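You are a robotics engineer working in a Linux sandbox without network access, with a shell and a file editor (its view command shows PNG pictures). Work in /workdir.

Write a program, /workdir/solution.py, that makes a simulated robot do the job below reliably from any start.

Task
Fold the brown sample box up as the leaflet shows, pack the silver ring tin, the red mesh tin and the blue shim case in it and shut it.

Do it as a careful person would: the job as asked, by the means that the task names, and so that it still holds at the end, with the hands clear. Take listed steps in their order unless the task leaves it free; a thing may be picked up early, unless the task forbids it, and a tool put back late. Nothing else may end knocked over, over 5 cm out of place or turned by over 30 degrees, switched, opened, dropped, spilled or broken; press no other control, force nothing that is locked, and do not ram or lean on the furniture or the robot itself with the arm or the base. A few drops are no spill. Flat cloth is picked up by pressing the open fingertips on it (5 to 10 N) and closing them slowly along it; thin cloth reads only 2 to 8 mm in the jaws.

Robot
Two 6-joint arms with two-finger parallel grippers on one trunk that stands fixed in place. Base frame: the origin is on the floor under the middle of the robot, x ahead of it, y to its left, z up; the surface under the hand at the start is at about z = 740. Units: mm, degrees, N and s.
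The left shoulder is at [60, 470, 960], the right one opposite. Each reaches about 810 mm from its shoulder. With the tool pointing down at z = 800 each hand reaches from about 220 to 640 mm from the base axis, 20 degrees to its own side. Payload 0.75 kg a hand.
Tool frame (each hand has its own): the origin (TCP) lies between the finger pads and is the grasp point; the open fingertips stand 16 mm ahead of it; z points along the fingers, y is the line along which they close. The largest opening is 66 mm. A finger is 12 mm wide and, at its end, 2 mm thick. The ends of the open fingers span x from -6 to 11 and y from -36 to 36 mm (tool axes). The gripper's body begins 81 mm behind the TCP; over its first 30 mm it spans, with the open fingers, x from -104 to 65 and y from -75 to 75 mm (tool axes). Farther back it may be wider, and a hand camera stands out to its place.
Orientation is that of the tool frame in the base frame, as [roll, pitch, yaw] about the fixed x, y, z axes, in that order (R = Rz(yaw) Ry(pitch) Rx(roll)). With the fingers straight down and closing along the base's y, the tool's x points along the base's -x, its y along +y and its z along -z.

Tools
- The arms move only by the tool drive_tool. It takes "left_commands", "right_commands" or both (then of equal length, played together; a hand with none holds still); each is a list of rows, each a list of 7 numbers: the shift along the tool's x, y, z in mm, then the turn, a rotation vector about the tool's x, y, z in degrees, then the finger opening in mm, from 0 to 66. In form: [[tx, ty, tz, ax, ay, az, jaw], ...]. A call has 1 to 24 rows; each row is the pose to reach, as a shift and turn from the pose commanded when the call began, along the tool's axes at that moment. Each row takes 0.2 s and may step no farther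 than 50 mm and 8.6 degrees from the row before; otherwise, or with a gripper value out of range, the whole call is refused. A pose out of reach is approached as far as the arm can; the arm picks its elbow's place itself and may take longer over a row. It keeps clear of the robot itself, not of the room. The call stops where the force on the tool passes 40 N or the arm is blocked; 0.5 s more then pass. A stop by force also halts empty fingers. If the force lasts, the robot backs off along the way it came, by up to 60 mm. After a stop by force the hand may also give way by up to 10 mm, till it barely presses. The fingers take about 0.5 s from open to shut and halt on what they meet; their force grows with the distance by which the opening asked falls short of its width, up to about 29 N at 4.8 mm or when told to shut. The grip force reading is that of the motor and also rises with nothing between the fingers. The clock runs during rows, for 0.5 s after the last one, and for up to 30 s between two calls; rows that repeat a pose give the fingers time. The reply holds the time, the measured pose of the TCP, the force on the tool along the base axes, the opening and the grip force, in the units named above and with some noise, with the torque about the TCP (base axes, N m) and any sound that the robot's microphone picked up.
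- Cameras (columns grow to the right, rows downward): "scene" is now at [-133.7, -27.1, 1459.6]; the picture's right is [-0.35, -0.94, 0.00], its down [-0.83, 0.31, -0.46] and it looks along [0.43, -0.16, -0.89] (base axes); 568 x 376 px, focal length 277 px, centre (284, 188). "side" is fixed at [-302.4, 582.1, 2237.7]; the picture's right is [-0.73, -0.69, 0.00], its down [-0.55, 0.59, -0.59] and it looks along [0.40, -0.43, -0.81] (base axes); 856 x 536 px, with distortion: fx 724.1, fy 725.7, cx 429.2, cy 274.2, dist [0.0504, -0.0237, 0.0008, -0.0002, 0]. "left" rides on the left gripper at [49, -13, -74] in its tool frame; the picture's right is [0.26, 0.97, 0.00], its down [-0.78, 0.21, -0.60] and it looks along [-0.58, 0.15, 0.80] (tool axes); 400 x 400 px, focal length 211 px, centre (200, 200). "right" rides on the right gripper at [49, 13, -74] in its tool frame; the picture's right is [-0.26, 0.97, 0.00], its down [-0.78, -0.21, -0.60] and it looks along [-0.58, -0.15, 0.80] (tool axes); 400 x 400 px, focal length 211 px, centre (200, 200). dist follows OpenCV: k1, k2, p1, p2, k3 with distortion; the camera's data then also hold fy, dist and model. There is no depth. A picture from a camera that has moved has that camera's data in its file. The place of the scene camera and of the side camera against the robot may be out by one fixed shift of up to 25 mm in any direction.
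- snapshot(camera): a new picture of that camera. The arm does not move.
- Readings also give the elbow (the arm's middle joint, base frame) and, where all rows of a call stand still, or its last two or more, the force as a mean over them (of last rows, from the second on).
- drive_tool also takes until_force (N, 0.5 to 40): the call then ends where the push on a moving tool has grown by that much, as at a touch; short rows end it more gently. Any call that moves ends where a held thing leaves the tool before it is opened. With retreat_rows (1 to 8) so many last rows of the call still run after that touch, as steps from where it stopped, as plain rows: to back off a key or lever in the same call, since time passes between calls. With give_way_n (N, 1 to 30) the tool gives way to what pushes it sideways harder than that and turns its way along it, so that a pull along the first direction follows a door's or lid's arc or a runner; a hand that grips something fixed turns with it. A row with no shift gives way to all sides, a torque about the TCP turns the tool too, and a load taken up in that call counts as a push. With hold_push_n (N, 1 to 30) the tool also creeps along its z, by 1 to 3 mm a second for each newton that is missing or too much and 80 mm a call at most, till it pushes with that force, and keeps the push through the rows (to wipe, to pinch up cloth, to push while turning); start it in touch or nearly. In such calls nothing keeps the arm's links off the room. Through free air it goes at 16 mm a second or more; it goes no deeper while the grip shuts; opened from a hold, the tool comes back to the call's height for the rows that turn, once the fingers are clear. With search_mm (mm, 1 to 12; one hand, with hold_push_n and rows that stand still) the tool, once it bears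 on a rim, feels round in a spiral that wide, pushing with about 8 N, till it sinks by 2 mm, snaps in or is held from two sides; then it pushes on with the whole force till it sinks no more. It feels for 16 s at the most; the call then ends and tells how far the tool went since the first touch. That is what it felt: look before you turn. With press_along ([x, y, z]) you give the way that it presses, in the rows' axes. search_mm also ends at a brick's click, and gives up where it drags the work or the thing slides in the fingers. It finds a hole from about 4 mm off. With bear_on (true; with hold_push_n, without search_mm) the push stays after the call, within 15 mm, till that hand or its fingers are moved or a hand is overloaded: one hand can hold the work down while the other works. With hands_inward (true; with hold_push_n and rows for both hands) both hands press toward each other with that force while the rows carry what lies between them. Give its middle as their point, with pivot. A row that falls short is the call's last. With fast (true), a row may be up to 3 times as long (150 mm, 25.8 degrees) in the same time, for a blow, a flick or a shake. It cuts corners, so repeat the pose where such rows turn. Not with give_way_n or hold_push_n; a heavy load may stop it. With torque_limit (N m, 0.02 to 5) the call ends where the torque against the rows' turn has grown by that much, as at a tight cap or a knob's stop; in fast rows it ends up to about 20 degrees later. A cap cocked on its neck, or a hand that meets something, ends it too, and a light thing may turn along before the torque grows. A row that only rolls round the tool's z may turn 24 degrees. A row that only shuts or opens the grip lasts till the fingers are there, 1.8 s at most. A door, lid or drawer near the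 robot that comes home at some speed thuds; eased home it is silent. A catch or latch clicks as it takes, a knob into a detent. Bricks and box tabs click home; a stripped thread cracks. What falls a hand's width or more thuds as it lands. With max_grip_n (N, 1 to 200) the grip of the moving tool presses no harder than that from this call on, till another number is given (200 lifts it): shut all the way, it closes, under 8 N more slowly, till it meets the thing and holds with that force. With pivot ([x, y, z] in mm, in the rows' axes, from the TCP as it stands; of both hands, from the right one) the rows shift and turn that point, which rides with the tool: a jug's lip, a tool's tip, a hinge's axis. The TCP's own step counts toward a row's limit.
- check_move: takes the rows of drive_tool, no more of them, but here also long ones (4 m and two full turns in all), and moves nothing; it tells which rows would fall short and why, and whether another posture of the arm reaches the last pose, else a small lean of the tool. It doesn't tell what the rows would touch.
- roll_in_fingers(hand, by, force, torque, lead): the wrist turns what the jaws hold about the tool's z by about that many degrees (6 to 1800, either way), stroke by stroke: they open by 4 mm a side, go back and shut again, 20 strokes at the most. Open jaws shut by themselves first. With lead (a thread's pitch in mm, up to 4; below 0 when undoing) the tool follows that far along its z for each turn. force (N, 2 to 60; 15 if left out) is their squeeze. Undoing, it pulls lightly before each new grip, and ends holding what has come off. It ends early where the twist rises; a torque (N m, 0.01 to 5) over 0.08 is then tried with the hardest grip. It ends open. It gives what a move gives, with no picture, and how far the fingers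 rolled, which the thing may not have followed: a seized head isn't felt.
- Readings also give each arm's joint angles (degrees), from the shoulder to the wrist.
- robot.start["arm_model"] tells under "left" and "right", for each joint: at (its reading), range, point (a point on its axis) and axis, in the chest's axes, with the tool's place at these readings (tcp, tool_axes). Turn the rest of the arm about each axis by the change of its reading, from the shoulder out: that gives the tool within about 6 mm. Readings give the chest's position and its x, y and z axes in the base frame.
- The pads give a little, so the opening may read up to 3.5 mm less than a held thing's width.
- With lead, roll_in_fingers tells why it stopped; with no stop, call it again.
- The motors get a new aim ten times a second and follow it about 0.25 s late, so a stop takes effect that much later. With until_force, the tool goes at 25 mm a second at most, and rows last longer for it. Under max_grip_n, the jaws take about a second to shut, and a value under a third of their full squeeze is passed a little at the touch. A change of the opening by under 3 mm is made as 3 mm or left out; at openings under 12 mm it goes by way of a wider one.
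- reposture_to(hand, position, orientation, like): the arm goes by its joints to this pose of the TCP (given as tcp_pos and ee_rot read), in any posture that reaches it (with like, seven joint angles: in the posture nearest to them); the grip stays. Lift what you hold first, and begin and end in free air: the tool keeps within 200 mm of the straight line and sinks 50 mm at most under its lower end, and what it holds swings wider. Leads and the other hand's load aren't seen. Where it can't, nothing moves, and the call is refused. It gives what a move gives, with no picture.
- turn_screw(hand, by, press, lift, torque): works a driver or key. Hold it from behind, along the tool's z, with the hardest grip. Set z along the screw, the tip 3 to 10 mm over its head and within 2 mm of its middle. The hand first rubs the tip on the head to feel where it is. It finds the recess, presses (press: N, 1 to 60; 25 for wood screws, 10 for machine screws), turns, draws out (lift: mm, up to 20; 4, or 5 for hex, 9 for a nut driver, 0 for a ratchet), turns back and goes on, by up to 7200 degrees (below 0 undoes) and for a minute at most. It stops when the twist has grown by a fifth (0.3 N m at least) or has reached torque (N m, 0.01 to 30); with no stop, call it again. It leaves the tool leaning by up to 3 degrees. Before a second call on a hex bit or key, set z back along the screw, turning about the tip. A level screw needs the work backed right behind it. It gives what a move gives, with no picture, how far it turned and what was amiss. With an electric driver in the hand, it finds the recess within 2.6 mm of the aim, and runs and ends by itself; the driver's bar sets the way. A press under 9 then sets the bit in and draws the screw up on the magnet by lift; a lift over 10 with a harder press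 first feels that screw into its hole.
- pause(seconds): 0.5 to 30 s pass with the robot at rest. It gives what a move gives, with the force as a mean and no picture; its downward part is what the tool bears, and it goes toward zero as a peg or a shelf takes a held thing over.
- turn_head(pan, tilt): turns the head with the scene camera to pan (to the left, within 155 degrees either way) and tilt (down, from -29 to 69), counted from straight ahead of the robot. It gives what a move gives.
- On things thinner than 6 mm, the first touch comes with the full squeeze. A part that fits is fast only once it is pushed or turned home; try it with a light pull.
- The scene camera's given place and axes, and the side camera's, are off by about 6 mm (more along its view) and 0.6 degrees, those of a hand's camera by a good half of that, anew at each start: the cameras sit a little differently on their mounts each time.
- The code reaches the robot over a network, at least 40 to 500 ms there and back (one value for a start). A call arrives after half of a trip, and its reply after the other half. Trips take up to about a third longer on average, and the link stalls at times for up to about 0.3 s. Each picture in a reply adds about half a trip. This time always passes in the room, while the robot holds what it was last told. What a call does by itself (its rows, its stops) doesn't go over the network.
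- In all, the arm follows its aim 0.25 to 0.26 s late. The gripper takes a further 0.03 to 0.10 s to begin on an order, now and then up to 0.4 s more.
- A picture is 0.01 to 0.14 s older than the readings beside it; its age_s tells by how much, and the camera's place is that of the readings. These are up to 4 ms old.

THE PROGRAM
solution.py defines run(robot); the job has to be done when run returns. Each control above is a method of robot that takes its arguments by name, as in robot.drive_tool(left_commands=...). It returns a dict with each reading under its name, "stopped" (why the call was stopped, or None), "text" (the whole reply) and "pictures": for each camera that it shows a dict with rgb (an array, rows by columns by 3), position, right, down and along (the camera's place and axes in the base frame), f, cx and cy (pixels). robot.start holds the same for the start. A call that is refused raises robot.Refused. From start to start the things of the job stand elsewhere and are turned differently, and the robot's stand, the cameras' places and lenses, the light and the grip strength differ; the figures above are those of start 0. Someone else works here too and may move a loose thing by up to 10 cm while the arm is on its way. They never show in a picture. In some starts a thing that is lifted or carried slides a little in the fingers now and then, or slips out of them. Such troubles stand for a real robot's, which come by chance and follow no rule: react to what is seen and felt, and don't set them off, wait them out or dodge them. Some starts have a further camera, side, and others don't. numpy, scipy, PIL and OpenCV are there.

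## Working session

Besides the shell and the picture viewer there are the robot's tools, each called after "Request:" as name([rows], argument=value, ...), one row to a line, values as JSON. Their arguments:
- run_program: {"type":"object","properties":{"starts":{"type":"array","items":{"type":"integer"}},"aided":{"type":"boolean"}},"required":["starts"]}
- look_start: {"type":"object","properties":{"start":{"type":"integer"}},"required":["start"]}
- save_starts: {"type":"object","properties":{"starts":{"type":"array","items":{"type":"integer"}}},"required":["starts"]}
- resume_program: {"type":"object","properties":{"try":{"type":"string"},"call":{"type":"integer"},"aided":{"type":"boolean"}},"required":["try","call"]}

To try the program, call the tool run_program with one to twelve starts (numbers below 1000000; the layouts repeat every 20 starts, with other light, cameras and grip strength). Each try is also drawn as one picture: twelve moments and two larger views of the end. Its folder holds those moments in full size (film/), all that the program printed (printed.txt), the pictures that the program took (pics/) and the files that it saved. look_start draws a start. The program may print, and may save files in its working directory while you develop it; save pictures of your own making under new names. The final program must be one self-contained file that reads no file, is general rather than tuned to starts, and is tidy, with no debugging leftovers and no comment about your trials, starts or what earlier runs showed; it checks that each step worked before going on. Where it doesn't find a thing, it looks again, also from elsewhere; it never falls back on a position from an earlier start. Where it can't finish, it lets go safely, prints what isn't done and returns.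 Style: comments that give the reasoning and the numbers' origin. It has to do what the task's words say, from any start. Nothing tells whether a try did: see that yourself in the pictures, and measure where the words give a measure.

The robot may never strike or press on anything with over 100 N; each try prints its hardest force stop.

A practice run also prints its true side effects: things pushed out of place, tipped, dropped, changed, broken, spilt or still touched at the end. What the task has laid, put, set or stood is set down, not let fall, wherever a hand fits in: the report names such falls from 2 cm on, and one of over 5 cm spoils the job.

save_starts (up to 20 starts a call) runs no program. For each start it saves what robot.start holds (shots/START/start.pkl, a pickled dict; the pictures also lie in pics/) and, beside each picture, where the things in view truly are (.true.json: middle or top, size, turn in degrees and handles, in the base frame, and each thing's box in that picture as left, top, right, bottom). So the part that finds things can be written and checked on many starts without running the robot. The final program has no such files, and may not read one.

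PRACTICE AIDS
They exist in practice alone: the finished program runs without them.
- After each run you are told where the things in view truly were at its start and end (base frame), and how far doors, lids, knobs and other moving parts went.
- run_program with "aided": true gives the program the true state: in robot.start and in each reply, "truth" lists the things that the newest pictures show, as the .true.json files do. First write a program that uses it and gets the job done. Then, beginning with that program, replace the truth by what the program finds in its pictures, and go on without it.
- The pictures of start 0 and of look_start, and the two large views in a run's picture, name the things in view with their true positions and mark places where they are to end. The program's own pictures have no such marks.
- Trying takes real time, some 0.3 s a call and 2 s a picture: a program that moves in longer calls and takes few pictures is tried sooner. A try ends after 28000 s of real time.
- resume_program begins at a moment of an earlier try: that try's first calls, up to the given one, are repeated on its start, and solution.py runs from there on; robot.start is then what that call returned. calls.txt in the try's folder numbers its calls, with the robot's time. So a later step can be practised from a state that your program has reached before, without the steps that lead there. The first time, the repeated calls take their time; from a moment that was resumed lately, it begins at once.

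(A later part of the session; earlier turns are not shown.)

```bash
cd /workdir && cat src/10_geometry.py src/20_arm.py
```

```text
import re
import sys
from functools import partial
from itertools import product

import cv2
import numpy as np
from scipy.ndimage import map_coordinates
from scipy.spatial import cKDTree
from scipy.spatial.distance import cdist
from scipy.spatial.transform import Rotation


class Trouble(Exception):
    """A step could not be done or did not take."""


class Stopped(Trouble):
    """The robot ended a move early."""


# ---------------------------------------------------------------- geometry

def vec(*values):
    return np.array(values, float)


X, Y, Z = np.eye(3)
NO_FORCE = np.zeros(3)


def unit(v):
    return v / np.linalg.norm(v, axis=-1, keepdims=True)


def cos(degrees):
    return np.cos(np.radians(degrees))


def sin(degrees):
    return np.sin(np.radians(degrees))


def wrap(angle, period=360.0):
    return (angle + period / 2) % period - period / 2


def turn(axis, degrees):
    """Rotation matrix about a unit axis."""
    x, y, z = axis
    k = np.array([[0, -z, y], [z, 0, -x], [-y, x, 0]])
    return np.eye(3) + sin(degrees) * k + (1 - cos(degrees)) * k @ k


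def from_rotvec(degrees):
    return Rotation.from_rotvec(degrees, degrees=True).as_matrix()


def to_rotvec(matrix):
    return Rotation.from_matrix(matrix).as_rotvec(degrees=True)


def heading(v):
    return np.degrees(np.arctan2(v[1], v[0]))


def level(direction):
    """Horizontal unit vector with this heading."""
    return vec(cos(direction), sin(direction), 0)


def tool(yaw, lean=0.0, toward=0.0):
    """Fingers down, the camera looking along heading `yaw`; then the wrist is
    leant over by `lean` toward the heading `toward`."""
    return turn(level(toward + 90), lean) @ turn(Z, yaw) @ np.diag([-1.0, 1.0, -1.0])


def fork_axes(along, across):
    """Tool axes with the fingers pointing `along` and closing as nearly as may be `across`."""
    x = unit(np.cross(across, along))
    return np.stack([x, np.cross(along, x), along], 1)


def gauss_newton(residuals, start, rounds, weights=None):
    """Small least-squares solver; also gives the information matrix."""
    x = np.array(start, float)
    for _ in range(rounds):
        error = residuals(x)
        slope = np.array([(residuals(x + 1e-3 * d) - error) / 1e-3 for d in np.eye(len(x))]).T
        w = np.ones(len(error)) if weights is None else weights(error)
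        information = slope.T @ (slope * w[:, None])
        x -= np.linalg.solve(information, slope.T @ (w * error))
    return x, information


# ---------------------------------------------------------------- the arms

# Link lengths and the upper arm's crank angle, from the robot's arm model.
UPPER_ARM, FOREARM, HAND, CRANK = 305.9, 300.0, 199.8, 11.31
TIP = 16.0          # the fingertips stand this far ahead of the TCP
TIP_X = 3.5         # middle of the 10 mm wide fingertip, along the tool's x
OPEN = 66.0
# The joints are springs with friction. Stiffness (N m/rad), the lag that
# friction causes (degrees) and the sag (degrees per N m of weight) were
# identified from commanded against read joint angles.
STIFFNESS = vec(75, 265, 227, 78, 37, 10.4)
FRICTION_LAG = vec(0.24, 0.62, 0.46, 0.1, 0.08, 0.21)
SAG = vec(0, 0.147, 0.157, 0.3, 0.3, 0)


class Pose:
    """Where a hand is to be: TCP, axes, finger opening and the force it is to exert."""

    def __init__(self, p, axes, jaw=OPEN, force=NO_FORCE):
        self.p, self.axes, self.jaw, self.force = np.array(p, float), axes, jaw, force

    def but(self, shift=NO_FORCE, jaw=None, force=None):
        return Pose(self.p + shift, self.axes, self.jaw if jaw is None else jaw,
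                    self.force if force is None else force)

    def at_height(self, z):
        return self.but(Z * (z - self.p[2]), force=NO_FORCE)

    def tip(self, finger=0):
        return self.p + self.axes @ vec(TIP_X, finger * self.jaw / 2, TIP)


def tip_at(point, axes, jaw=OPEN, finger=0, force=NO_FORCE):
    """Pose that puts a fingertip (+1 or -1 along the tool's y; 0: midway) on a point."""
    return Pose(point - axes @ vec(TIP_X, finger * jaw / 2, TIP), axes, jaw, force)


class Arm:
    """Kinematics, calibration and command bookkeeping of one arm."""

    def __init__(self, name):
        self.name = name
        self.side = 1 if name == "left" else -1
        self.shoulder = vec(60, 470 * self.side, 960)
        self.offset = np.zeros(6)       # true minus read joint angles
        self.mount = np.zeros(6)        # the camera's shift and turn on its mount
        self.going = np.zeros(6)        # which way each joint last moved
        self.trim = np.zeros(6)         # correction learnt from the readings
        self.aim = self.joints = self.commanded = self.read = self.opening = None

    def forward(self, q):
        """TCP, tool axes and each joint's (point, axis)."""
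        waist = turn(Z, q[0])
        elbow = self.shoulder + UPPER_ARM * waist @ vec(sin(q[1] + CRANK), 0, cos(q[1] + CRANK))
        fore = waist @ turn(Y, q[1] + q[2] - 90)
        wrist = elbow + FOREARM * fore[:, 0]
        rolled = fore @ turn(X, q[3])
        hand = rolled @ turn(Y, q[4]) @ turn(X, q[5])
        axes = np.stack([-hand[:, 2], hand[:, 1], hand[:, 0]], 1)
        links = [(self.shoulder, Z), (self.shoulder, waist[:, 1]), (elbow, waist[:, 1]),
                 (wrist, fore[:, 0]), (wrist, rolled[:, 1]), (wrist, hand[:, 0])]
        return wrist + HAND * axes[:, 2], axes, links

    def inverse(self, p, axes):
        w = p - HAND * axes[:, 2] - self.shoulder
        d = min(np.linalg.norm(w), UPPER_ARM + FOREARM - 1e-6)
        rise = np.degrees(np.arctan2(w[2], np.hypot(w[0], w[1])))
        upper, lower = (np.degrees(np.arccos((a * a + d * d - b * b) / (2 * a * d)))
                        for a, b in ((UPPER_ARM, FOREARM), (FOREARM, UPPER_ARM)))
        shoulder, slope = 90 - rise - upper - CRANK, lower - rise
        fore = turn(Z, heading(w)) @ turn(Y, slope)
        z = fore.T @ axes[:, 2]
        roll, pitch = heading([-z[2], z[1]]), np.degrees(np.arccos(np.clip(z[0], -1, 1)))
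        x = (fore @ turn(X, roll) @ turn(Y, pitch)).T @ axes[:, 0]
        return vec(heading(w), shoulder, slope + 90 - shoulder, roll, pitch, heading([-x[2], x[1]]))

    def bulk(self, pose):
        """Points over the hand and the forearm."""
        links = self.forward(self.inverse(pose.p, pose.axes))[2]
        middle = np.linspace(links[2][0], links[3][0], 10)
        return np.vstack([hand_points(pose)] + [middle + 32 * side for side in (X, -X, Y, -Y, Z, -Z)])

    def weight_torque(self, q):
        """Torque of the links' weight on each joint (N m)."""
        _, axes, links = self.forward(q)
        elbow, wrist = links[2][0], links[3][0]
        masses = ((self.shoulder + 0.7 * (elbow - self.shoulder), 0.8, 2),
                  (elbow + 0.55 * (wrist - elbow), 0.73, 3), (wrist + 120 * axes[:, 2], 0.85, 6))
        torque = np.zeros(6)
        for centre, kg, borne_by in masses:
            for j, (point, axis) in enumerate(links[:borne_by]):
                lever = (centre - point) / 1000
                torque[j] += 9.81 * kg * (lever[0] * axis[1] - lever[1] * axis[0])
        return torque

    def reading_for(self, pose):
        """The joint readings at which the hand truly has this pose."""
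        return self.inverse(pose.p, pose.axes) - self.offset

    def spare(self, pose):
        """Degrees left to the nearest joint limit, stretched elbow or straight wrist."""
        q = self.reading_for(pose)
        return min(68 - q[1], q[2] - 36, 172 - q[2], 150 - abs(q[3]), q[4] - 8, 122 - q[4], 168 - abs(q[5]))

    def true_pose(self, read=None, offset=None):
        read = self.read if read is None else read
        offset = self.offset if offset is None else offset
        p, axes, _ = self.forward(read + offset)
        return Pose(p, axes, self.opening)

    def command_for(self, pose):
        """Next command: leads the aim by the sag, the friction's lag and the spring
        travel that the wanted force needs."""
        q = self.reading_for(pose)
        self.going = np.clip(self.going + (q - self.joints) / 0.15, -1, 1)
        self.trim = self.trim * np.exp(-np.abs(q - self.joints).max() / 12)
        self.joints = q
        tip = pose.tip()
        push = [np.cross(axis, tip - point) @ pose.force / 1000 for point, axis in self.forward(q)[2]]
        lead = -SAG * self.weight_torque(q) + FRICTION_LAG * self.going + np.degrees(push / STIFFNESS)
        return self.forward(q + lead + self.trim)[:2]

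    def between(self, start, end, step):
        """Evenly spaced poses on the straight way to `end`, within the limits of a row."""
        spin = to_rotvec(start.axes.T @ end.axes)
        swing = np.abs(self.reading_for(end) - self.reading_for(start)).max()
        count = 1 + int(max(np.linalg.norm(end.p - start.p) / step, np.linalg.norm(spin) / 6.5, swing / 12,
                            np.linalg.norm(end.force - start.force) / 3))
        return [Pose(start.p + (end.p - start.p) * f, start.axes @ from_rotvec(spin * f), end.jaw,
                     start.force + (end.force - start.force) * f) for f in np.arange(1, count + 1) / count]

    def swing(self, start, end):
        """Poses along the way by the joints, which never winds the wrist the wrong way round."""
        a, b = (self.inverse(pose.p, pose.axes) for pose in (start, end))
        count = 1 + int(max(np.abs(b - a).max() / 5, np.linalg.norm(end.p - start.p) / 30))
        return [Pose(*self.forward(a + (b - a) * f)[:2], end.jaw) for f in np.arange(1, count + 1) / count]

    def camera(self, pose=None, mount=None):
        """The hand camera for a true tool pose; its nominal mount is the task's."""
        pose = self.true_pose() if pose is None else pose
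        mount = self.mount if mount is None else mount
        s = self.side
        axes = np.array([[0.2562 * s, -0.7757, -0.5769], [0.9666, 0.2056 * s, 0.1526 * s], [0, -0.5968, 0.8024]])
        return Camera(pose.p + pose.axes @ (vec(48.7, -12.8 * s, -73.8) + mount[:3]),
                      pose.axes @ from_rotvec(mount[3:]) @ axes)


def finger_points(pose, fingers=(1, -1)):
    """Points along the four edges of the tapering fingers, which toe in by 5 degrees."""
    back = np.r_[0:40:2.0, 40:85:8.0]
    edges = [np.stack([x + flare * back, s * (pose.jaw / 2 + y + taper * back), TIP - back], 1)
             for s in fingers for x, flare in ((-1.6, -0.34), (8.5, 0.2)) for y, taper in ((0, 0.09), (2, 0.38))]
    return pose.p + np.vstack(edges) @ pose.axes.T


# Rail, the bracket on one side of it, the camera on the other, and the wrist (tool axes).
BODY = np.vstack([np.stack(np.meshgrid(*[np.linspace(a, b, 2 + int((b - a) / 18)) for a, b in block]), -1).reshape(-1, 3)
                  for block in (((-35, 30), (-75, 75), (-115, -81)), ((-104, -35), (-25, 25), (-135, -81)),
                                ((35, 65), (-28, 28), (-100, -70)), ((-35, 35), (-35, 35), (-225, -115)))])


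def hand_points(pose):
    return np.vstack([finger_points(pose), pose.p + BODY @ pose.axes.T])


def gap(points, others):
    return cKDTree(points).query(others)[0].min()


def room_margin(arm, pose):
    """How far the hand and forearm keep off the robot's own overhanging base plate, the
    higher cart at the bench's left end, the wall, and the corner where the leaflet leans."""
    x, y, z = arm.bulk(pose).T
    plate = np.maximum(x - 178, z - 845)
    cart = np.max([243 - y, z - 815, 285 - x], 0)
    foot = x - 0.3 * (z - TABLE)
    leaflet = np.max([y + 290, 0.9 * (y + 540 - 0.5 * foot), 405 - foot, z - 1005], 0)
    return np.min([plate, cart, leaflet, 740 - x])


def clear_of_room(arm, pose, margin):
    return room_margin(arm, pose) > margin


class Rig:
    """Both arms on the robot: turns true poses into drive_tool rows."""

    def __init__(self, robot):
        self.robot = robot
        self.left, self.right = self.arms = Arm("left"), Arm("right")
        self.clicks = 0
        self.take(robot.start)
        for arm in self.arms:
            self.restart(arm)

    def take(self, reply):
        self.reply = reply
        self.clicks += (reply.get("heard") or "").count("click")
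        for arm in self.arms:
            axes = Rotation.from_euler("xyz", reply[arm.name + "_ee_rot"], degrees=True).as_matrix()
            arm.read = arm.inverse(vec(*reply[arm.name + "_tcp_pos"]), axes)
            arm.opening = reply[arm.name + "_opening"]

    def restart(self, arm):
        """After a stop both arms go slack where they are: each is then commanded to its
        measured pose, plus the lead that keeps it from sagging."""
        jaw = arm.opening if arm.aim is None else arm.aim.jaw
        arm.aim = arm.true_pose().but(jaw=min(jaw, OPEN))
        arm.joints, arm.commanded = arm.read, arm.forward(arm.read - SAG * arm.weight_torque(arm.read))[:2]

    def pin(self, arm, pose):
        """Go to a pose given outright, so that the commanded pose is known exactly."""
        p, axes = arm.command_for(pose)
        self.take(self.robot.reposture_to(
            hand=arm.name, position=p.tolist(),
            orientation=Rotation.from_matrix(axes).as_euler("xyz", degrees=True).tolist()))
        arm.aim, arm.commanded = pose.but(jaw=arm.aim.jaw), (p, axes)

    def play(self, paths, resumes=5, **options):
        """Play one pose a row, for one or both arms. The robot also stops when card that it
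        took to be held slides between the fingers; up to `resumes` times the move then goes on."""
        for arm, path in paths.items():
            if min(map(arm.spare, path)) < -4:
                raise Trouble(f"a pose is out of the {arm.name} arm's reach")
        length = max(map(len, paths.values()))
        paths = {arm: path + path[-1:] * (length - len(path)) for arm, path in paths.items()}
        for first in range(0, length, 24):
            rows = {arm.name + "_commands": self.rows(arm, path[first:first + 24]) for arm, path in paths.items()}
            self.take(self.robot.drive_tool(**rows, **options))
            if self.reply["stopped"]:
                waiting = {arm: arm.aim for arm in self.arms if arm not in paths}
                for arm in self.arms:
                    self.restart(arm)
                slid = re.search(r"row (\d+).*left the tool", self.reply["stopped"])
                if not (slid and resumes):
                    raise Stopped(self.reply["stopped"])
                for arm, pose in waiting.items():
                    self.move(arm, pose)
                k = min(first + int(slid[1]), length) - 1
                return self.play({arm: arm.between(arm.aim, path[k], 10) + path[k + 1:] for arm, path in paths.items()},
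                                 resumes - 1, **options)

    @staticmethod
    def rows(arm, path):
        rows, (p0, axes0) = [], arm.commanded
        for arm.aim in path:
            p, axes = arm.commanded = arm.command_for(arm.aim)
            rows.append([*(axes0.T @ (p - p0)).tolist(), *to_rotvec(axes0.T @ axes).tolist(),
                         float(np.clip(arm.aim.jaw, 0, OPEN))])
        return rows

    @staticmethod
    def line(arm, poses, step, start=None):
        path, last = [], start or arm.aim
        for pose in poses:
            path += arm.between(last, pose, step)
            last = pose
        return path

    def move(self, arm, *poses, step=25.0, **options):
        """Straight moves through these poses, `step` mm a row."""
        self.play({arm: self.line(arm, poses, step)}, **options)

    def settle(self, arm, tolerance=1.2):
        """In free air: correct the command if the readings show the hand off its aim. A joint
        that fell short is led farther; one that ran past is turned round against its friction."""
        for _ in range(2):
            if np.linalg.norm(arm.true_pose().tip() - arm.aim.but(jaw=arm.opening).tip()) < tolerance:
                return
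            error = arm.joints - arm.read
            error[np.abs(error) < 0.1] = 0
            arm.trim = arm.trim + np.where(error * arm.going > 0, 0.7 * error, 0) * (1, 1, 1, 0.4, 1, 0.4)
            arm.going = np.where(error != 0, np.sign(error), arm.going)
            self.play({arm: [arm.aim] * 2})

    def home_in(self, arm, tolerance=1.5):
        """Against a springy load: lead the joints by what they fall short of their aim."""
        for _ in range(2):
            if np.linalg.norm(arm.true_pose().tip() - arm.aim.but(jaw=arm.opening).tip()) < tolerance:
                return
            arm.trim = arm.trim + np.clip(0.8 * (arm.joints - arm.read), -1, 1) * (1, 1, 1, 0.4, 1, 0)
            self.play({arm: [arm.aim] * 2})

    def pause(self, seconds):
        self.take(self.robot.pause(seconds=seconds))

    def picture(self, arm):
        shot = self.robot.snapshot(camera=arm.name)["pictures"][arm.name]
        camera = arm.camera()
        camera.lens = shot["f"], shot["cx"], shot["cy"]
        return Picture(shot["rgb"], camera, [each.true_pose() for each in self.arms])

    def overview(self):
        shot = self.robot.snapshot(camera="scene")["pictures"]["scene"]
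        axes = np.stack([shot["right"], shot["down"], shot["along"]], 1)
        return Picture(shot["rgb"], Camera(vec(*shot["position"]), axes, (shot["f"], shot["cx"], shot["cy"])))
```

```bash
cd /workdir && cat src/30_box.py src/40_vision.py
```

```text
# ---------------------------------------------------------------- the box

CARD = 3.0
TABLE = 740.0


def across(half):
    """Whole outline of a panel that is symmetric about the box's long axis."""
    return half + [(u, -v) for u, v in reversed(half)]


def die_line():
    """The flat blank: u runs from the base's middle toward the lid, v to the left (mm,
    measured in rectified pictures). name: (parent, a point of the hinge, the way the
    panel leaves it, outline)."""
    panels = {
        "base": (None, (0, 0), (1, 0), across([(69.2, 91.5), (-69, 91.5)])),
        "front": ("base", (-69, 0), (-1, 0), across([(-69, 92.7), (-112, 92.7)])),
        "top": ("front", (-112, 0), (-1, 0), across([(-112, 88.7), (-118.7, 88.3)])),
        "inner": ("top", (-118.7, 0), (-1, 0),
                  across([(-118.7, 88.3), (-159, 85.6), (-159, 67), (-162, 65), (-162, 35), (-159, 33)])),
        "back": ("base", (69.2, 0), (1, 0), across([(112.3, 91), (69.2, 91)])),
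        "lid": ("back", (112.3, 0), (1, 0), across([(240.1, 86.8), (112.3, 86.8)])),
        "flap": ("lid", (240.1, 0), (1, 0), across([(275.1, 70.3), (240.1, 82.5)]))}
    for name, s in (("left", 1), ("right", -1)):
        for part, parent, hinge, way, outline in (
                ("side", "base", (0, 91.5), (0, 1), [(65.7, 91.5), (65.7, 134.2), (-65.7, 134.2), (-65.7, 91.5)]),
                ("front ear", f"{name} side", (-65.7, 113.5), (-1, 0),
                 [(-65.7, 95), (-65.7, 132.3), (-100.8, 132.3), (-120.8, 122.3), (-120.8, 95)]),
                ("back ear", f"{name} side", (65.7, 113.5), (1, 0),
                 [(116.5, 94.5), (116.5, 122.5), (97, 132.3), (65.7, 132.3), (65.7, 94.5)]),
                ("wing", "lid", (185, 87), (0, 1),
                 [(233.2, 87), (220.4, 121.7), (157.9, 121.7), (142.1, 113.6), (130.5, 105.4),
                  (123.1, 97.1), (119.8, 87)])):
            panels[f"{name} {part}"] = (parent, (hinge[0], hinge[1] * s), (way[0], way[1] * s),
                                        [(u, v * s) for u, v in outline[::s]])
    return {name: Panel(*data) for name, data in panels.items()}


class Panel:
    """One stiff panel, in flat coordinates on the card's middle plane."""

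    def __init__(self, parent, hinge, way, outline):
        self.parent, self.hinge, self.way = parent, vec(*hinge, 0), vec(*way, 0)
        self.axis = np.cross(self.way, Z)       # a positive turn lifts the panel
        self.corners = np.array([(u, v, 0.0) for u, v in outline])
        self.width = ((self.corners - self.hinge) @ self.way).max()
        points, tangents = [], []
        for a, b in zip(self.corners, np.roll(self.corners, -1, 0)):
            length = np.linalg.norm(b - a)
            if length > 8:
                places = np.linspace(3, length - 3, 1 + int((length - 6) / 5))
                points += [a + (b - a) * d / length for d in places]
                tangents += [(b - a) / length] * len(places)
        self.rim, self.tangent = np.array(points), np.array(tangents)
        self.outward = np.cross(self.tangent, Z)
        low, high = self.corners.min(0), self.corners.max(0)
        inside = [(u, v, 0) for u in np.arange(low[0], high[0], 7) for v in np.arange(low[1], high[1], 7)
                  if cv2.pointPolygonTest(np.float32(outline), (u, v), False) > 0]
        self.grid = np.array([*inside, *self.rim, *self.corners])
        hull = cv2.convexHull(np.float32(outline))[:, 0]
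        sides = unit(np.roll(hull, -1, 0) - hull)[:, ::-1] * (1, -1)
        self.fence = np.vstack([sides.T, -(sides * hull).sum(1)])

    def blocks(self, eye, points):
        """Which of the points it hides from the eye (flat coordinates, outline taken as convex)."""
        beyond = points[:, 2] * np.sign(eye[2]) < -CARD / 2
        crossing = points + (eye - points) * (points[:, 2:] / np.where(beyond, points[:, 2] - eye[2], 1)[:, None])
        return beyond & ((crossing[:, :2] @ self.fence[:2] + self.fence[2]).max(1) < 0)


PANELS = die_line()


class Box:
    """The box as it is believed to be: its base's place on the table and each crease's angle."""

    def __init__(self, x, y, yaw, angles=None):
        self.place = vec(x, y, yaw)
        self.angles = dict.fromkeys(PANELS, 0.0) if angles is None else dict(angles)

    def but(self, place=None, **angles):
        return Box(*(self.place if place is None else place), {**self.angles, **angles})

    def folding(self, angles, step=7.0):
        """The box at even steps on the way to these crease angles."""
        count = 1 + int(max(abs(angle - self.angles[name]) for name, angle in angles.items()) / step)
        return [self.but(**{name: self.angles[name] + (angle - self.angles[name]) * k / count
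                            for name, angle in angles.items()}) for k in range(1, count + 1)]

    @property
    def yaw(self):
        return self.place[2]

    def point(self, u, v, height=0.0):
        return vec(*self.place[:2], TABLE) + turn(Z, self.yaw) @ vec(u, v, height)

    def local(self, point):
        return (point - self.point(0, 0)) @ turn(Z, self.yaw)

    def frames(self):
        """name: (rotation, shift) that take a panel's flat coordinates into the room.
        The base's own angle is that by which it rocks up about its back edge."""
        rocked, edge = turn(Z, self.yaw) @ turn(Y, self.angles["base"]), PANELS["back"].hinge
        frames = {"base": (rocked, self.point(*edge[:2], CARD / 2) - rocked @ edge)}
        for name, panel in PANELS.items():
            if panel.parent:
                rotation, shift = frames[panel.parent]
                fold = turn(panel.axis, self.angles[name])
                frames[name] = rotation @ fold, shift + rotation @ (panel.hinge - fold @ panel.hinge)
        return frames

    def on(self, name, out, along=0.0, above=0.0):
        """A point of a panel: `out` from its hinge, `along` it, `above` its middle plane."""
        panel = PANELS[name]
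        rotation, shift = self.frames()[name]
        return shift + rotation @ (panel.hinge + out * panel.way + along * np.abs(panel.axis) + above * Z)

    def way(self, name):
        return self.frames()[name][0] @ PANELS[name].way

    def normal(self, name):
        return self.frames()[name][0][:, 2]

    def points(self, raised=False):
        """Points over all panels, or only over what stands up from the table."""
        points = np.vstack([PANELS[name].grid @ rotation.T + shift
                            for name, (rotation, shift) in self.frames().items()])
        return points[points[:, 2] > TABLE + 5] if raised else points

    def rims(self):
        """Points round each panel's middle plane, and the same with tangents, outward
        directions and normals."""
        parts = []
        for name, (rotation, shift) in self.frames().items():
            panel = PANELS[name]
            parts.append(np.stack([panel.rim @ rotation.T + shift, panel.tangent @ rotation.T,
                                   panel.outward @ rotation.T, 0 * panel.rim + rotation[:, 2]]))
        return np.concatenate(parts, 1)

    def hides(self, eye, points):
        return np.any([PANELS[name].blocks((eye - shift) @ rotation, (points - shift) @ rotation)
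                       for name, (rotation, shift) in self.frames().items()], 0)

    def cover(self, camera, shape):
        """Mask of the pixels that the box covers."""
        mask = np.zeros(shape, np.uint8)
        for name, (rotation, shift) in self.frames().items():
            for face in (-CARD / 2, CARD / 2):
                corners = camera.in_front((PANELS[name].corners + face * Z) @ rotation.T + shift)
                if len(corners) > 2:
                    cv2.fillPoly(mask, [np.int32((camera.project(corners) - 0.5) * 4)], 1, shift=2)
        return mask


# ---------------------------------------------------------------- seeing

class Camera:
    """A pinhole camera; the columns of `axes` are right, down and along."""

    def __init__(self, position, axes, lens=(211.0, 200.0, 200.0)):
        self.position, self.axes, self.lens = position, axes, lens

    def depth(self, points):
        return (points - self.position) @ self.axes[:, 2]

    def project(self, points):
        p = (points - self.position) @ self.axes
        return p[..., :2] / np.maximum(p[..., 2:], 1.0) * self.lens[0] + self.lens[1:]

    def in_front(self, polygon, near=15.0):
        """The part of a polygon that lies in front of the camera."""
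        kept, depth = [], self.depth(polygon) - near
        for a, b, da, db in zip(polygon, np.roll(polygon, -1, 0), depth, np.roll(depth, -1)):
            if da > 0:
                kept.append(a)
            if da * db < 0:
                kept.append(a + (b - a) * da / (da - db))
        return np.array(kept)

    def moved(self, change):
        """Shifted (mm) and turned (degrees) along the room's axes."""
        return Camera(self.position + change[:3], from_rotvec(change[3:]) @ self.axes, self.lens)

    def normals(self, points, tangents):
        """Pixels of edge points, and the picture's unit normals to the edge there."""
        pixels = self.project(points)
        t = self.project(points + 0.1 * tangents) - pixels
        return pixels, unit(np.stack([-t[:, 1], t[:, 0]], 1) + 1e-12)


class Picture:
    """A picture with its camera and the colour measures that the searches use."""

    def __init__(self, rgb, camera, hands=()):
        self.rgb, self.camera, self.hands = np.asarray(rgb, np.float32), camera, hands
        self.light = self.rgb.mean(2)
        # Card is the only large thing with much more red than blue, in sun or shade.
        self.brown = (self.rgb[..., 0] - self.rgb[..., 2]) / (3 * self.light + 30)
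        # The robot and its fingers are nearly black.
        self.dark = 0.42 * np.percentile(self.light, 92)

    def robot(self):
        """Mask of the dark pixels where the hands should show; shadows can be as dark."""
        near = np.zeros(self.light.shape, np.uint8)
        for hand in self.hands:
            for part in (finger_points(hand, [1]), finger_points(hand, [-1]), hand.p + BODY @ hand.axes.T):
                part = part[self.camera.depth(part) > 12]
                if len(part) > 2:
                    cv2.fillConvexPoly(near, cv2.convexHull(np.int32(self.camera.project(part))), 1)
        dark = cv2.dilate(near, np.ones((21, 21))) * (self.light < self.dark)
        return cv2.dilate(dark, np.ones((7, 7))) > 0

    def plan(self, image, centre, half, pitch, height):
        """The image seen from straight above on a level plane: rows along x, columns
        along y. What the picture does not show is NaN."""
        x, y = (np.arange(-int(h / pitch), int(h / pitch) + 1) * pitch + c for c, h in zip(centre, half))
        points = np.stack(np.broadcast_arrays(x[:, None], y[None, :], height), -1)
        return sample(image, self.camera.project(points)), x, y


def sample(image, pixels):
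    return map_coordinates(image, [pixels[..., 1] - 0.5, pixels[..., 0] - 0.5], order=1, cval=np.nan)


def strongest_drop(image, pixels, normals, reach):
    """Along each normal: where the image falls most steeply, and by how much over 3 px."""
    places = np.arange(-reach - 2, reach + 2.01, 0.5)
    line = sample(image, pixels[:, None] + places[None, :, None] * normals[:, None])
    drop = np.nan_to_num(line[:, :-8] + line[:, 2:-6] - line[:, 6:-2] - line[:, 8:]) / 2
    best = drop.argmax(1)
    inner = np.clip(best, 1, drop.shape[1] - 2)
    a, b, c = (drop[np.arange(len(best)), inner + k] for k in (-1, 0, 1))
    shift = places[4:-4][inner] + 0.25 * (a - c) / np.minimum(a - 2 * b + c, -1e-6)
    return pixels + shift[:, None] * normals, np.where(best == inner, b, 0)


def cauchy(scale, priors):
    """Robust weights for edge residuals; the last `priors` residuals keep their weight."""
    def weights(error):
        w = 1 / (1 + (error / scale) ** 2)
        w[-priors:] = 1
        return w
    return weights


def search_blank(picture, box, reach, yaws):
    """Coarse search for the box round its believed place: the best match of its
    silhouette with the brown of the picture. Gives the place and the match (1 is perfect)."""
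    pitch, half = 3.0, 330.0
    brown, x, y = picture.plan(picture.brown, box.place[:2], (half + reach,) * 2, pitch, TABLE + CARD)
    light = picture.plan(picture.light, box.place[:2], (half + reach,) * 2, pitch, TABLE + CARD)[0]
    seen = np.nan_to_num(light) > picture.dark
    near = seen & (np.hypot(x[:, None] - box.place[0] - 50, y[None, :] - box.place[1]) < 260 + reach / 2)
    if near.sum() < 300:
        return box.place, 0.0
    low, high = np.percentile(brown[near], (12, 93))
    card = np.where(seen, np.clip((2 * brown - low - high) / max(high - low, 0.06) * 2, -1, 1), 0).astype(np.float32)
    size = 2 * int(half / pitch) + 1
    above = Camera(vec(0, 0, TABLE + 1e5), np.array([[0, 1, 0], [1, 0, 0], [0, 0, -1.0]]),
                   (1e5 / pitch, size / 2, size / 2))
    best = (-1.0, box.place)
    for yaw in yaws:
        inside = np.float32(box.but((0, 0, yaw)).cover(above, (size, size)))
        border = cv2.dilate(inside, np.ones((17, 17))) - inside
        match = cv2.matchTemplate(card, inside - 1.5 * border, cv2.TM_CCORR)
        shown = cv2.matchTemplate(np.float32(seen), inside + 1.5 * border, cv2.TM_CCORR)
        match /= shown + 0.1 * inside.sum()
        i, j = np.unravel_index(match.argmax(), match.shape)
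        best = max(best, (match[i, j], vec(x[i + size // 2], y[j + size // 2], yaw)), key=lambda b: b[0])
    return best[1], best[0]


class Outline:
    """The box's silhouette against the bench, as expected and as found in one picture."""

    def __init__(self, picture, camera, box, reach):
        points, tangents, outward, normal = box.rims()
        pixels, normals = camera.normals(points, tangents)
        normals *= np.sign(((camera.project(points + 0.1 * outward) - pixels) * normals).sum(1))[:, None]
        # Of the card's two faces, the one that shows farther out makes the silhouette.
        self.face = CARD / 2 * np.sign(((camera.project(points + 0.1 * normal) - pixels) * normals).sum(1))
        pixels = camera.project(points + self.face[:, None] * normal)
        cover = box.cover(camera, picture.light.shape).astype(np.float32)
        free = np.all([sample(cover, pixels + d * normals) < 0.5 for d in (2.5, 5)], 0)
        expected = free & (camera.depth(points) > 25) & (sample(picture.light, pixels + 3 * normals) > picture.dark)
        found, drop = strongest_drop(picture.brown, pixels, normals, reach)
        self.good = expected & (drop > 0.035) & (sample(picture.light, found + 3 * normals) > picture.dark)
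        self.expected, self.found, self.normals = expected, found[self.good], normals[self.good]

    def error(self, camera, box):
        points, _, _, normal = box.rims()[:, self.good]
        pixels = camera.project(points + self.face[self.good, None] * normal)
        return ((pixels - self.found) * self.normals).sum(1)


def fit_camera(picture, camera, box, reaches):
    """The camera's pose from a box that is known. Also gives the covariance of that
    pose and the number of outline points that agree with it to a pixel."""
    change, spread = np.zeros(6), vec(15, 15, 15, 4, 4, 4)
    for reach in reaches:
        outline = Outline(picture, camera.moved(change), box, reach)
        if outline.good.sum() < 20:
            return camera, None, 0
        change, information = gauss_newton(
            lambda c: np.r_[outline.error(camera.moved(c), box), c / spread], change, 3, cauchy(max(reach / 5, 0.6), 6))
    camera = camera.moved(change)
    return camera, np.linalg.inv(information), int((np.abs(outline.error(camera, box)) < 1).sum())


def fit_place(picture, box, reaches=(12, 7, 4, 3)):
    """The box's place, and the angles of its raised panels, from one calibrated picture.
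    Also gives the share of the expected outline that agrees, and that in points."""
    raised = [name for name, angle in box.angles.items() if abs(angle) > 5]
    spread = np.r_[15, 15, 5, np.full(len(raised), 2.0)]

    def changed(c):
        return box.but(box.place + c[:3], **{name: box.angles[name] + d for name, d in zip(raised, c[3:])})
    change = np.zeros(len(spread))
    for reach in reaches:
        outline = Outline(picture, picture.camera, changed(change), reach)
        if outline.good.sum() < 15:
            return box, 0.0, 0
        change, _ = gauss_newton(lambda c: np.r_[outline.error(picture.camera, changed(c)), c / spread],
                                 change, 2, cauchy(max(reach / 5, 1.0), len(spread)))
    agreeing = int((np.abs(outline.error(picture.camera, changed(change))) < 2).sum())
    return changed(change), agreeing / outline.expected.sum(), agreeing


class Evidence:
    """What a hand's picture says for or against a state of the box: its edges, of light
    and of colour, and where it shows card. `box` need be only roughly right."""

    def __init__(self, picture, box):
        self.camera, self.size = picture.camera, picture.light.shape[0]
        layers = [cv2.GaussianBlur(layer, (0, 0), 1.1) for layer in (np.log(picture.light + 15), 4 * picture.brown)]
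        self.slopes = np.stack([np.stack(np.gradient(layer)[::-1], -1) for layer in layers], -2)
        self.open = ~picture.robot()
        self.faint = 0.02 + 1.5 * np.median(np.linalg.norm(self.slopes[self.open], axis=(1, 2)))
        covered, bright = box.cover(self.camera, self.open.shape) > 0, picture.light > 1.5 * picture.dark
        card = np.percentile(picture.brown[covered & self.open], 70) if (covered & self.open).any() else 0.15
        bench = np.percentile(picture.brown[bright], 15)
        self.card = np.clip((picture.brown - bench) / max(card - bench, 0.08) * 4 - 2, -1, 1) * self.open

    def edges(self, box):
        """For each rim point of the box: how far the picture speaks for it (to 0.65) or
        against it (to -0.35); 0 if it is not in view."""
        points, tangents, outward, normal = box.rims()
        across = np.cross(unit(points - self.camera.position), tangents)
        # Of the card's two faces, the one that shows farther out makes the contour.
        face = np.sign((across * outward).sum(1) * (across * normal).sum(1))
        pixels, normals = self.camera.normals(points + 0.4 * CARD * face[:, None] * normal, tangents)
        column, row = np.clip(pixels, 0, self.size - 1).astype(int).T
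        depth = self.camera.depth(points)
        seen = (depth > 25) & (np.abs(pixels - self.size / 2).max(1) < self.size / 2 - 3) & self.open[row, column]
        seen[seen] = ~box.hides(self.camera.position, points[seen])
        slopes = self.slopes[row[seen], column[seen]]
        along = (np.einsum("nij,nj->ni", slopes, normals[seen]) ** 2).sum(1)
        strength = along / (0.6 * along + 0.4 * (slopes ** 2).sum((1, 2)) + self.faint ** 2)
        # Rim points that fall together in the picture share the credit for an edge.
        crowd = np.exp(-cdist(pixels[seen], pixels[seen], "sqeuclidean") / 18).sum(1)
        score = np.zeros(len(points))
        score[seen] = (strength - 0.35) * 1.5 / crowd
        return score

    def support(self, box):
        return self.edges(box).sum() + 0.03 * self.card[box.cover(self.camera, self.open.shape) > 0].sum()

    def best(self, boxes):
        return max(boxes, key=self.support)


def fit_angles(picture, box, ranges):
    """The angles of some creases, each sought within its (low, high), with the box's place
    refined along with them. Creases in a chain are tried in every combination."""
    evidence = Evidence(picture, box)
    for name, (low, high) in ranges.items():
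        for child in (other for other in ranges if PANELS[other].parent == name):
            box = evidence.best(box.but(**{name: a, child: b}) for a in np.arange(low, high + 1, 5.0)
                                for b in np.arange(ranges[child][0], ranges[child][1] + 1, 6.0))
        box = evidence.best(box.but(**{name: a}) for a in np.arange(low, high + 1, 2.5))
    for step in (1.5, 1, 0.6):
        for way in np.diag((1, 1, 0.4)):
            box = evidence.best(box.but(box.place + d * step * way) for d in (0, -1, 1))
        for name, limits in ranges.items():
            box = evidence.best(box.but(**{name: np.clip(box.angles[name] + d * step, *limits)})
                                for d in (0, -1, 1, -2, 2))
    return box


def finger_edges(jaw):
    """Three straight silhouette edges of each finger (tool axes; measured in the hand
    pictures), as points with tangents that keep the finger on one side."""
    points, tangents = [], []
    for a, b, places in ((vec(8.47, 0, TIP), vec(-1.57, 0, TIP), np.linspace(0.25, 0.75, 6)),
                         (vec(-1.57, 0, TIP), vec(-17.23, 4.16, -30), np.linspace(0.08, 0.9, 14)),
                         (vec(15.72, 16.89, -20), vec(8.47, 1, TIP), np.linspace(0.1, 0.92, 14))):
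        for s in (1, -1):
            points += [(a + (b - a) * f + Y * jaw / 2) * (1, s, 1) for f in places]
            tangents += [s * unit(b - a) * (1, s, 1)] * len(places)
    return np.array(points), np.array(tangents)


MOUNT_SPREAD = vec(3.3, 3.3, 3.3, 0.3, 0.3, 0.3)     # a good half of 6 mm and 0.6 degrees


def fit_mount(arm, shots):
    """How the camera sits on the hand, from the fingers in (picture, opening) pairs."""
    hand, mount = Pose(np.zeros(3), np.eye(3)), np.zeros(6)
    for reach in (18, 10, 6, 3, 3):
        edges = []
        for picture, jaw in shots:
            points, tangents = finger_edges(jaw)
            pixels, normals = arm.camera(hand, mount).normals(points, tangents)
            found, rise = strongest_drop(-picture.light, pixels, normals, reach)
            good = (rise > 25) & (sample(picture.light, found - 3 * normals) < picture.dark)
            edges.append((points[good], found[good], normals[good]))
        points, found, normals = map(np.vstack, zip(*edges))

        def residuals(m):
            return np.r_[((arm.camera(hand, m).project(points) - found) * normals).sum(1), m / MOUNT_SPREAD]
        mount, _ = gauss_newton(residuals, mount, 3, cauchy(max(reach / 4, 0.6), 6))
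    if (np.abs(residuals(mount)[:-6]) < 0.7).sum() < 40:
        raise Trouble(f"the {arm.name} camera does not show its fingers clearly")
    return mount


def fit_offsets(arms, views, place):
    """Both arms' joint offsets and the blank's place, from the camera poses measured
    against the blank: (arm, joint readings, blank's place used, camera, covariance)."""
    play = np.diag(vec(0.5, 0.5, 0.5, 0.15, 0.15, 0.15) ** 2)       # backlash in the joints
    spread = np.tile(vec(2, 1.5, 1.5, 4, 4, 4), 2)
    whitening = [np.linalg.inv(np.linalg.cholesky(view[4] + play)) for view in views]

    def residuals(x):
        errors = []
        for (arm, read, used, camera, _), white in zip(views, whitening):
            model = arm.camera(arm.true_pose(read, x[:12].reshape(2, 6)[arms.index(arm)]))
            back = turn(Z, used[2] - x[14])
            position = back @ (model.position - vec(*x[12:14], 0)) + vec(*used[:2], 0)
            errors.append(white @ np.r_[position - camera.position, to_rotvec(back @ model.axes @ camera.axes.T)])
        return np.r_[np.concatenate(errors), x[:12] / spread, (x[12:] - place) / (25, 25, 5)]
    x, _ = gauss_newton(residuals, np.r_[arms[0].offset, arms[1].offset, place], 4, cauchy(3.0, 15))
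    arms[0].offset, arms[1].offset = x[:6], x[6:12]
    return x[12:], np.abs(residuals(x)[:-15]).reshape(-1, 6).max(1)
```

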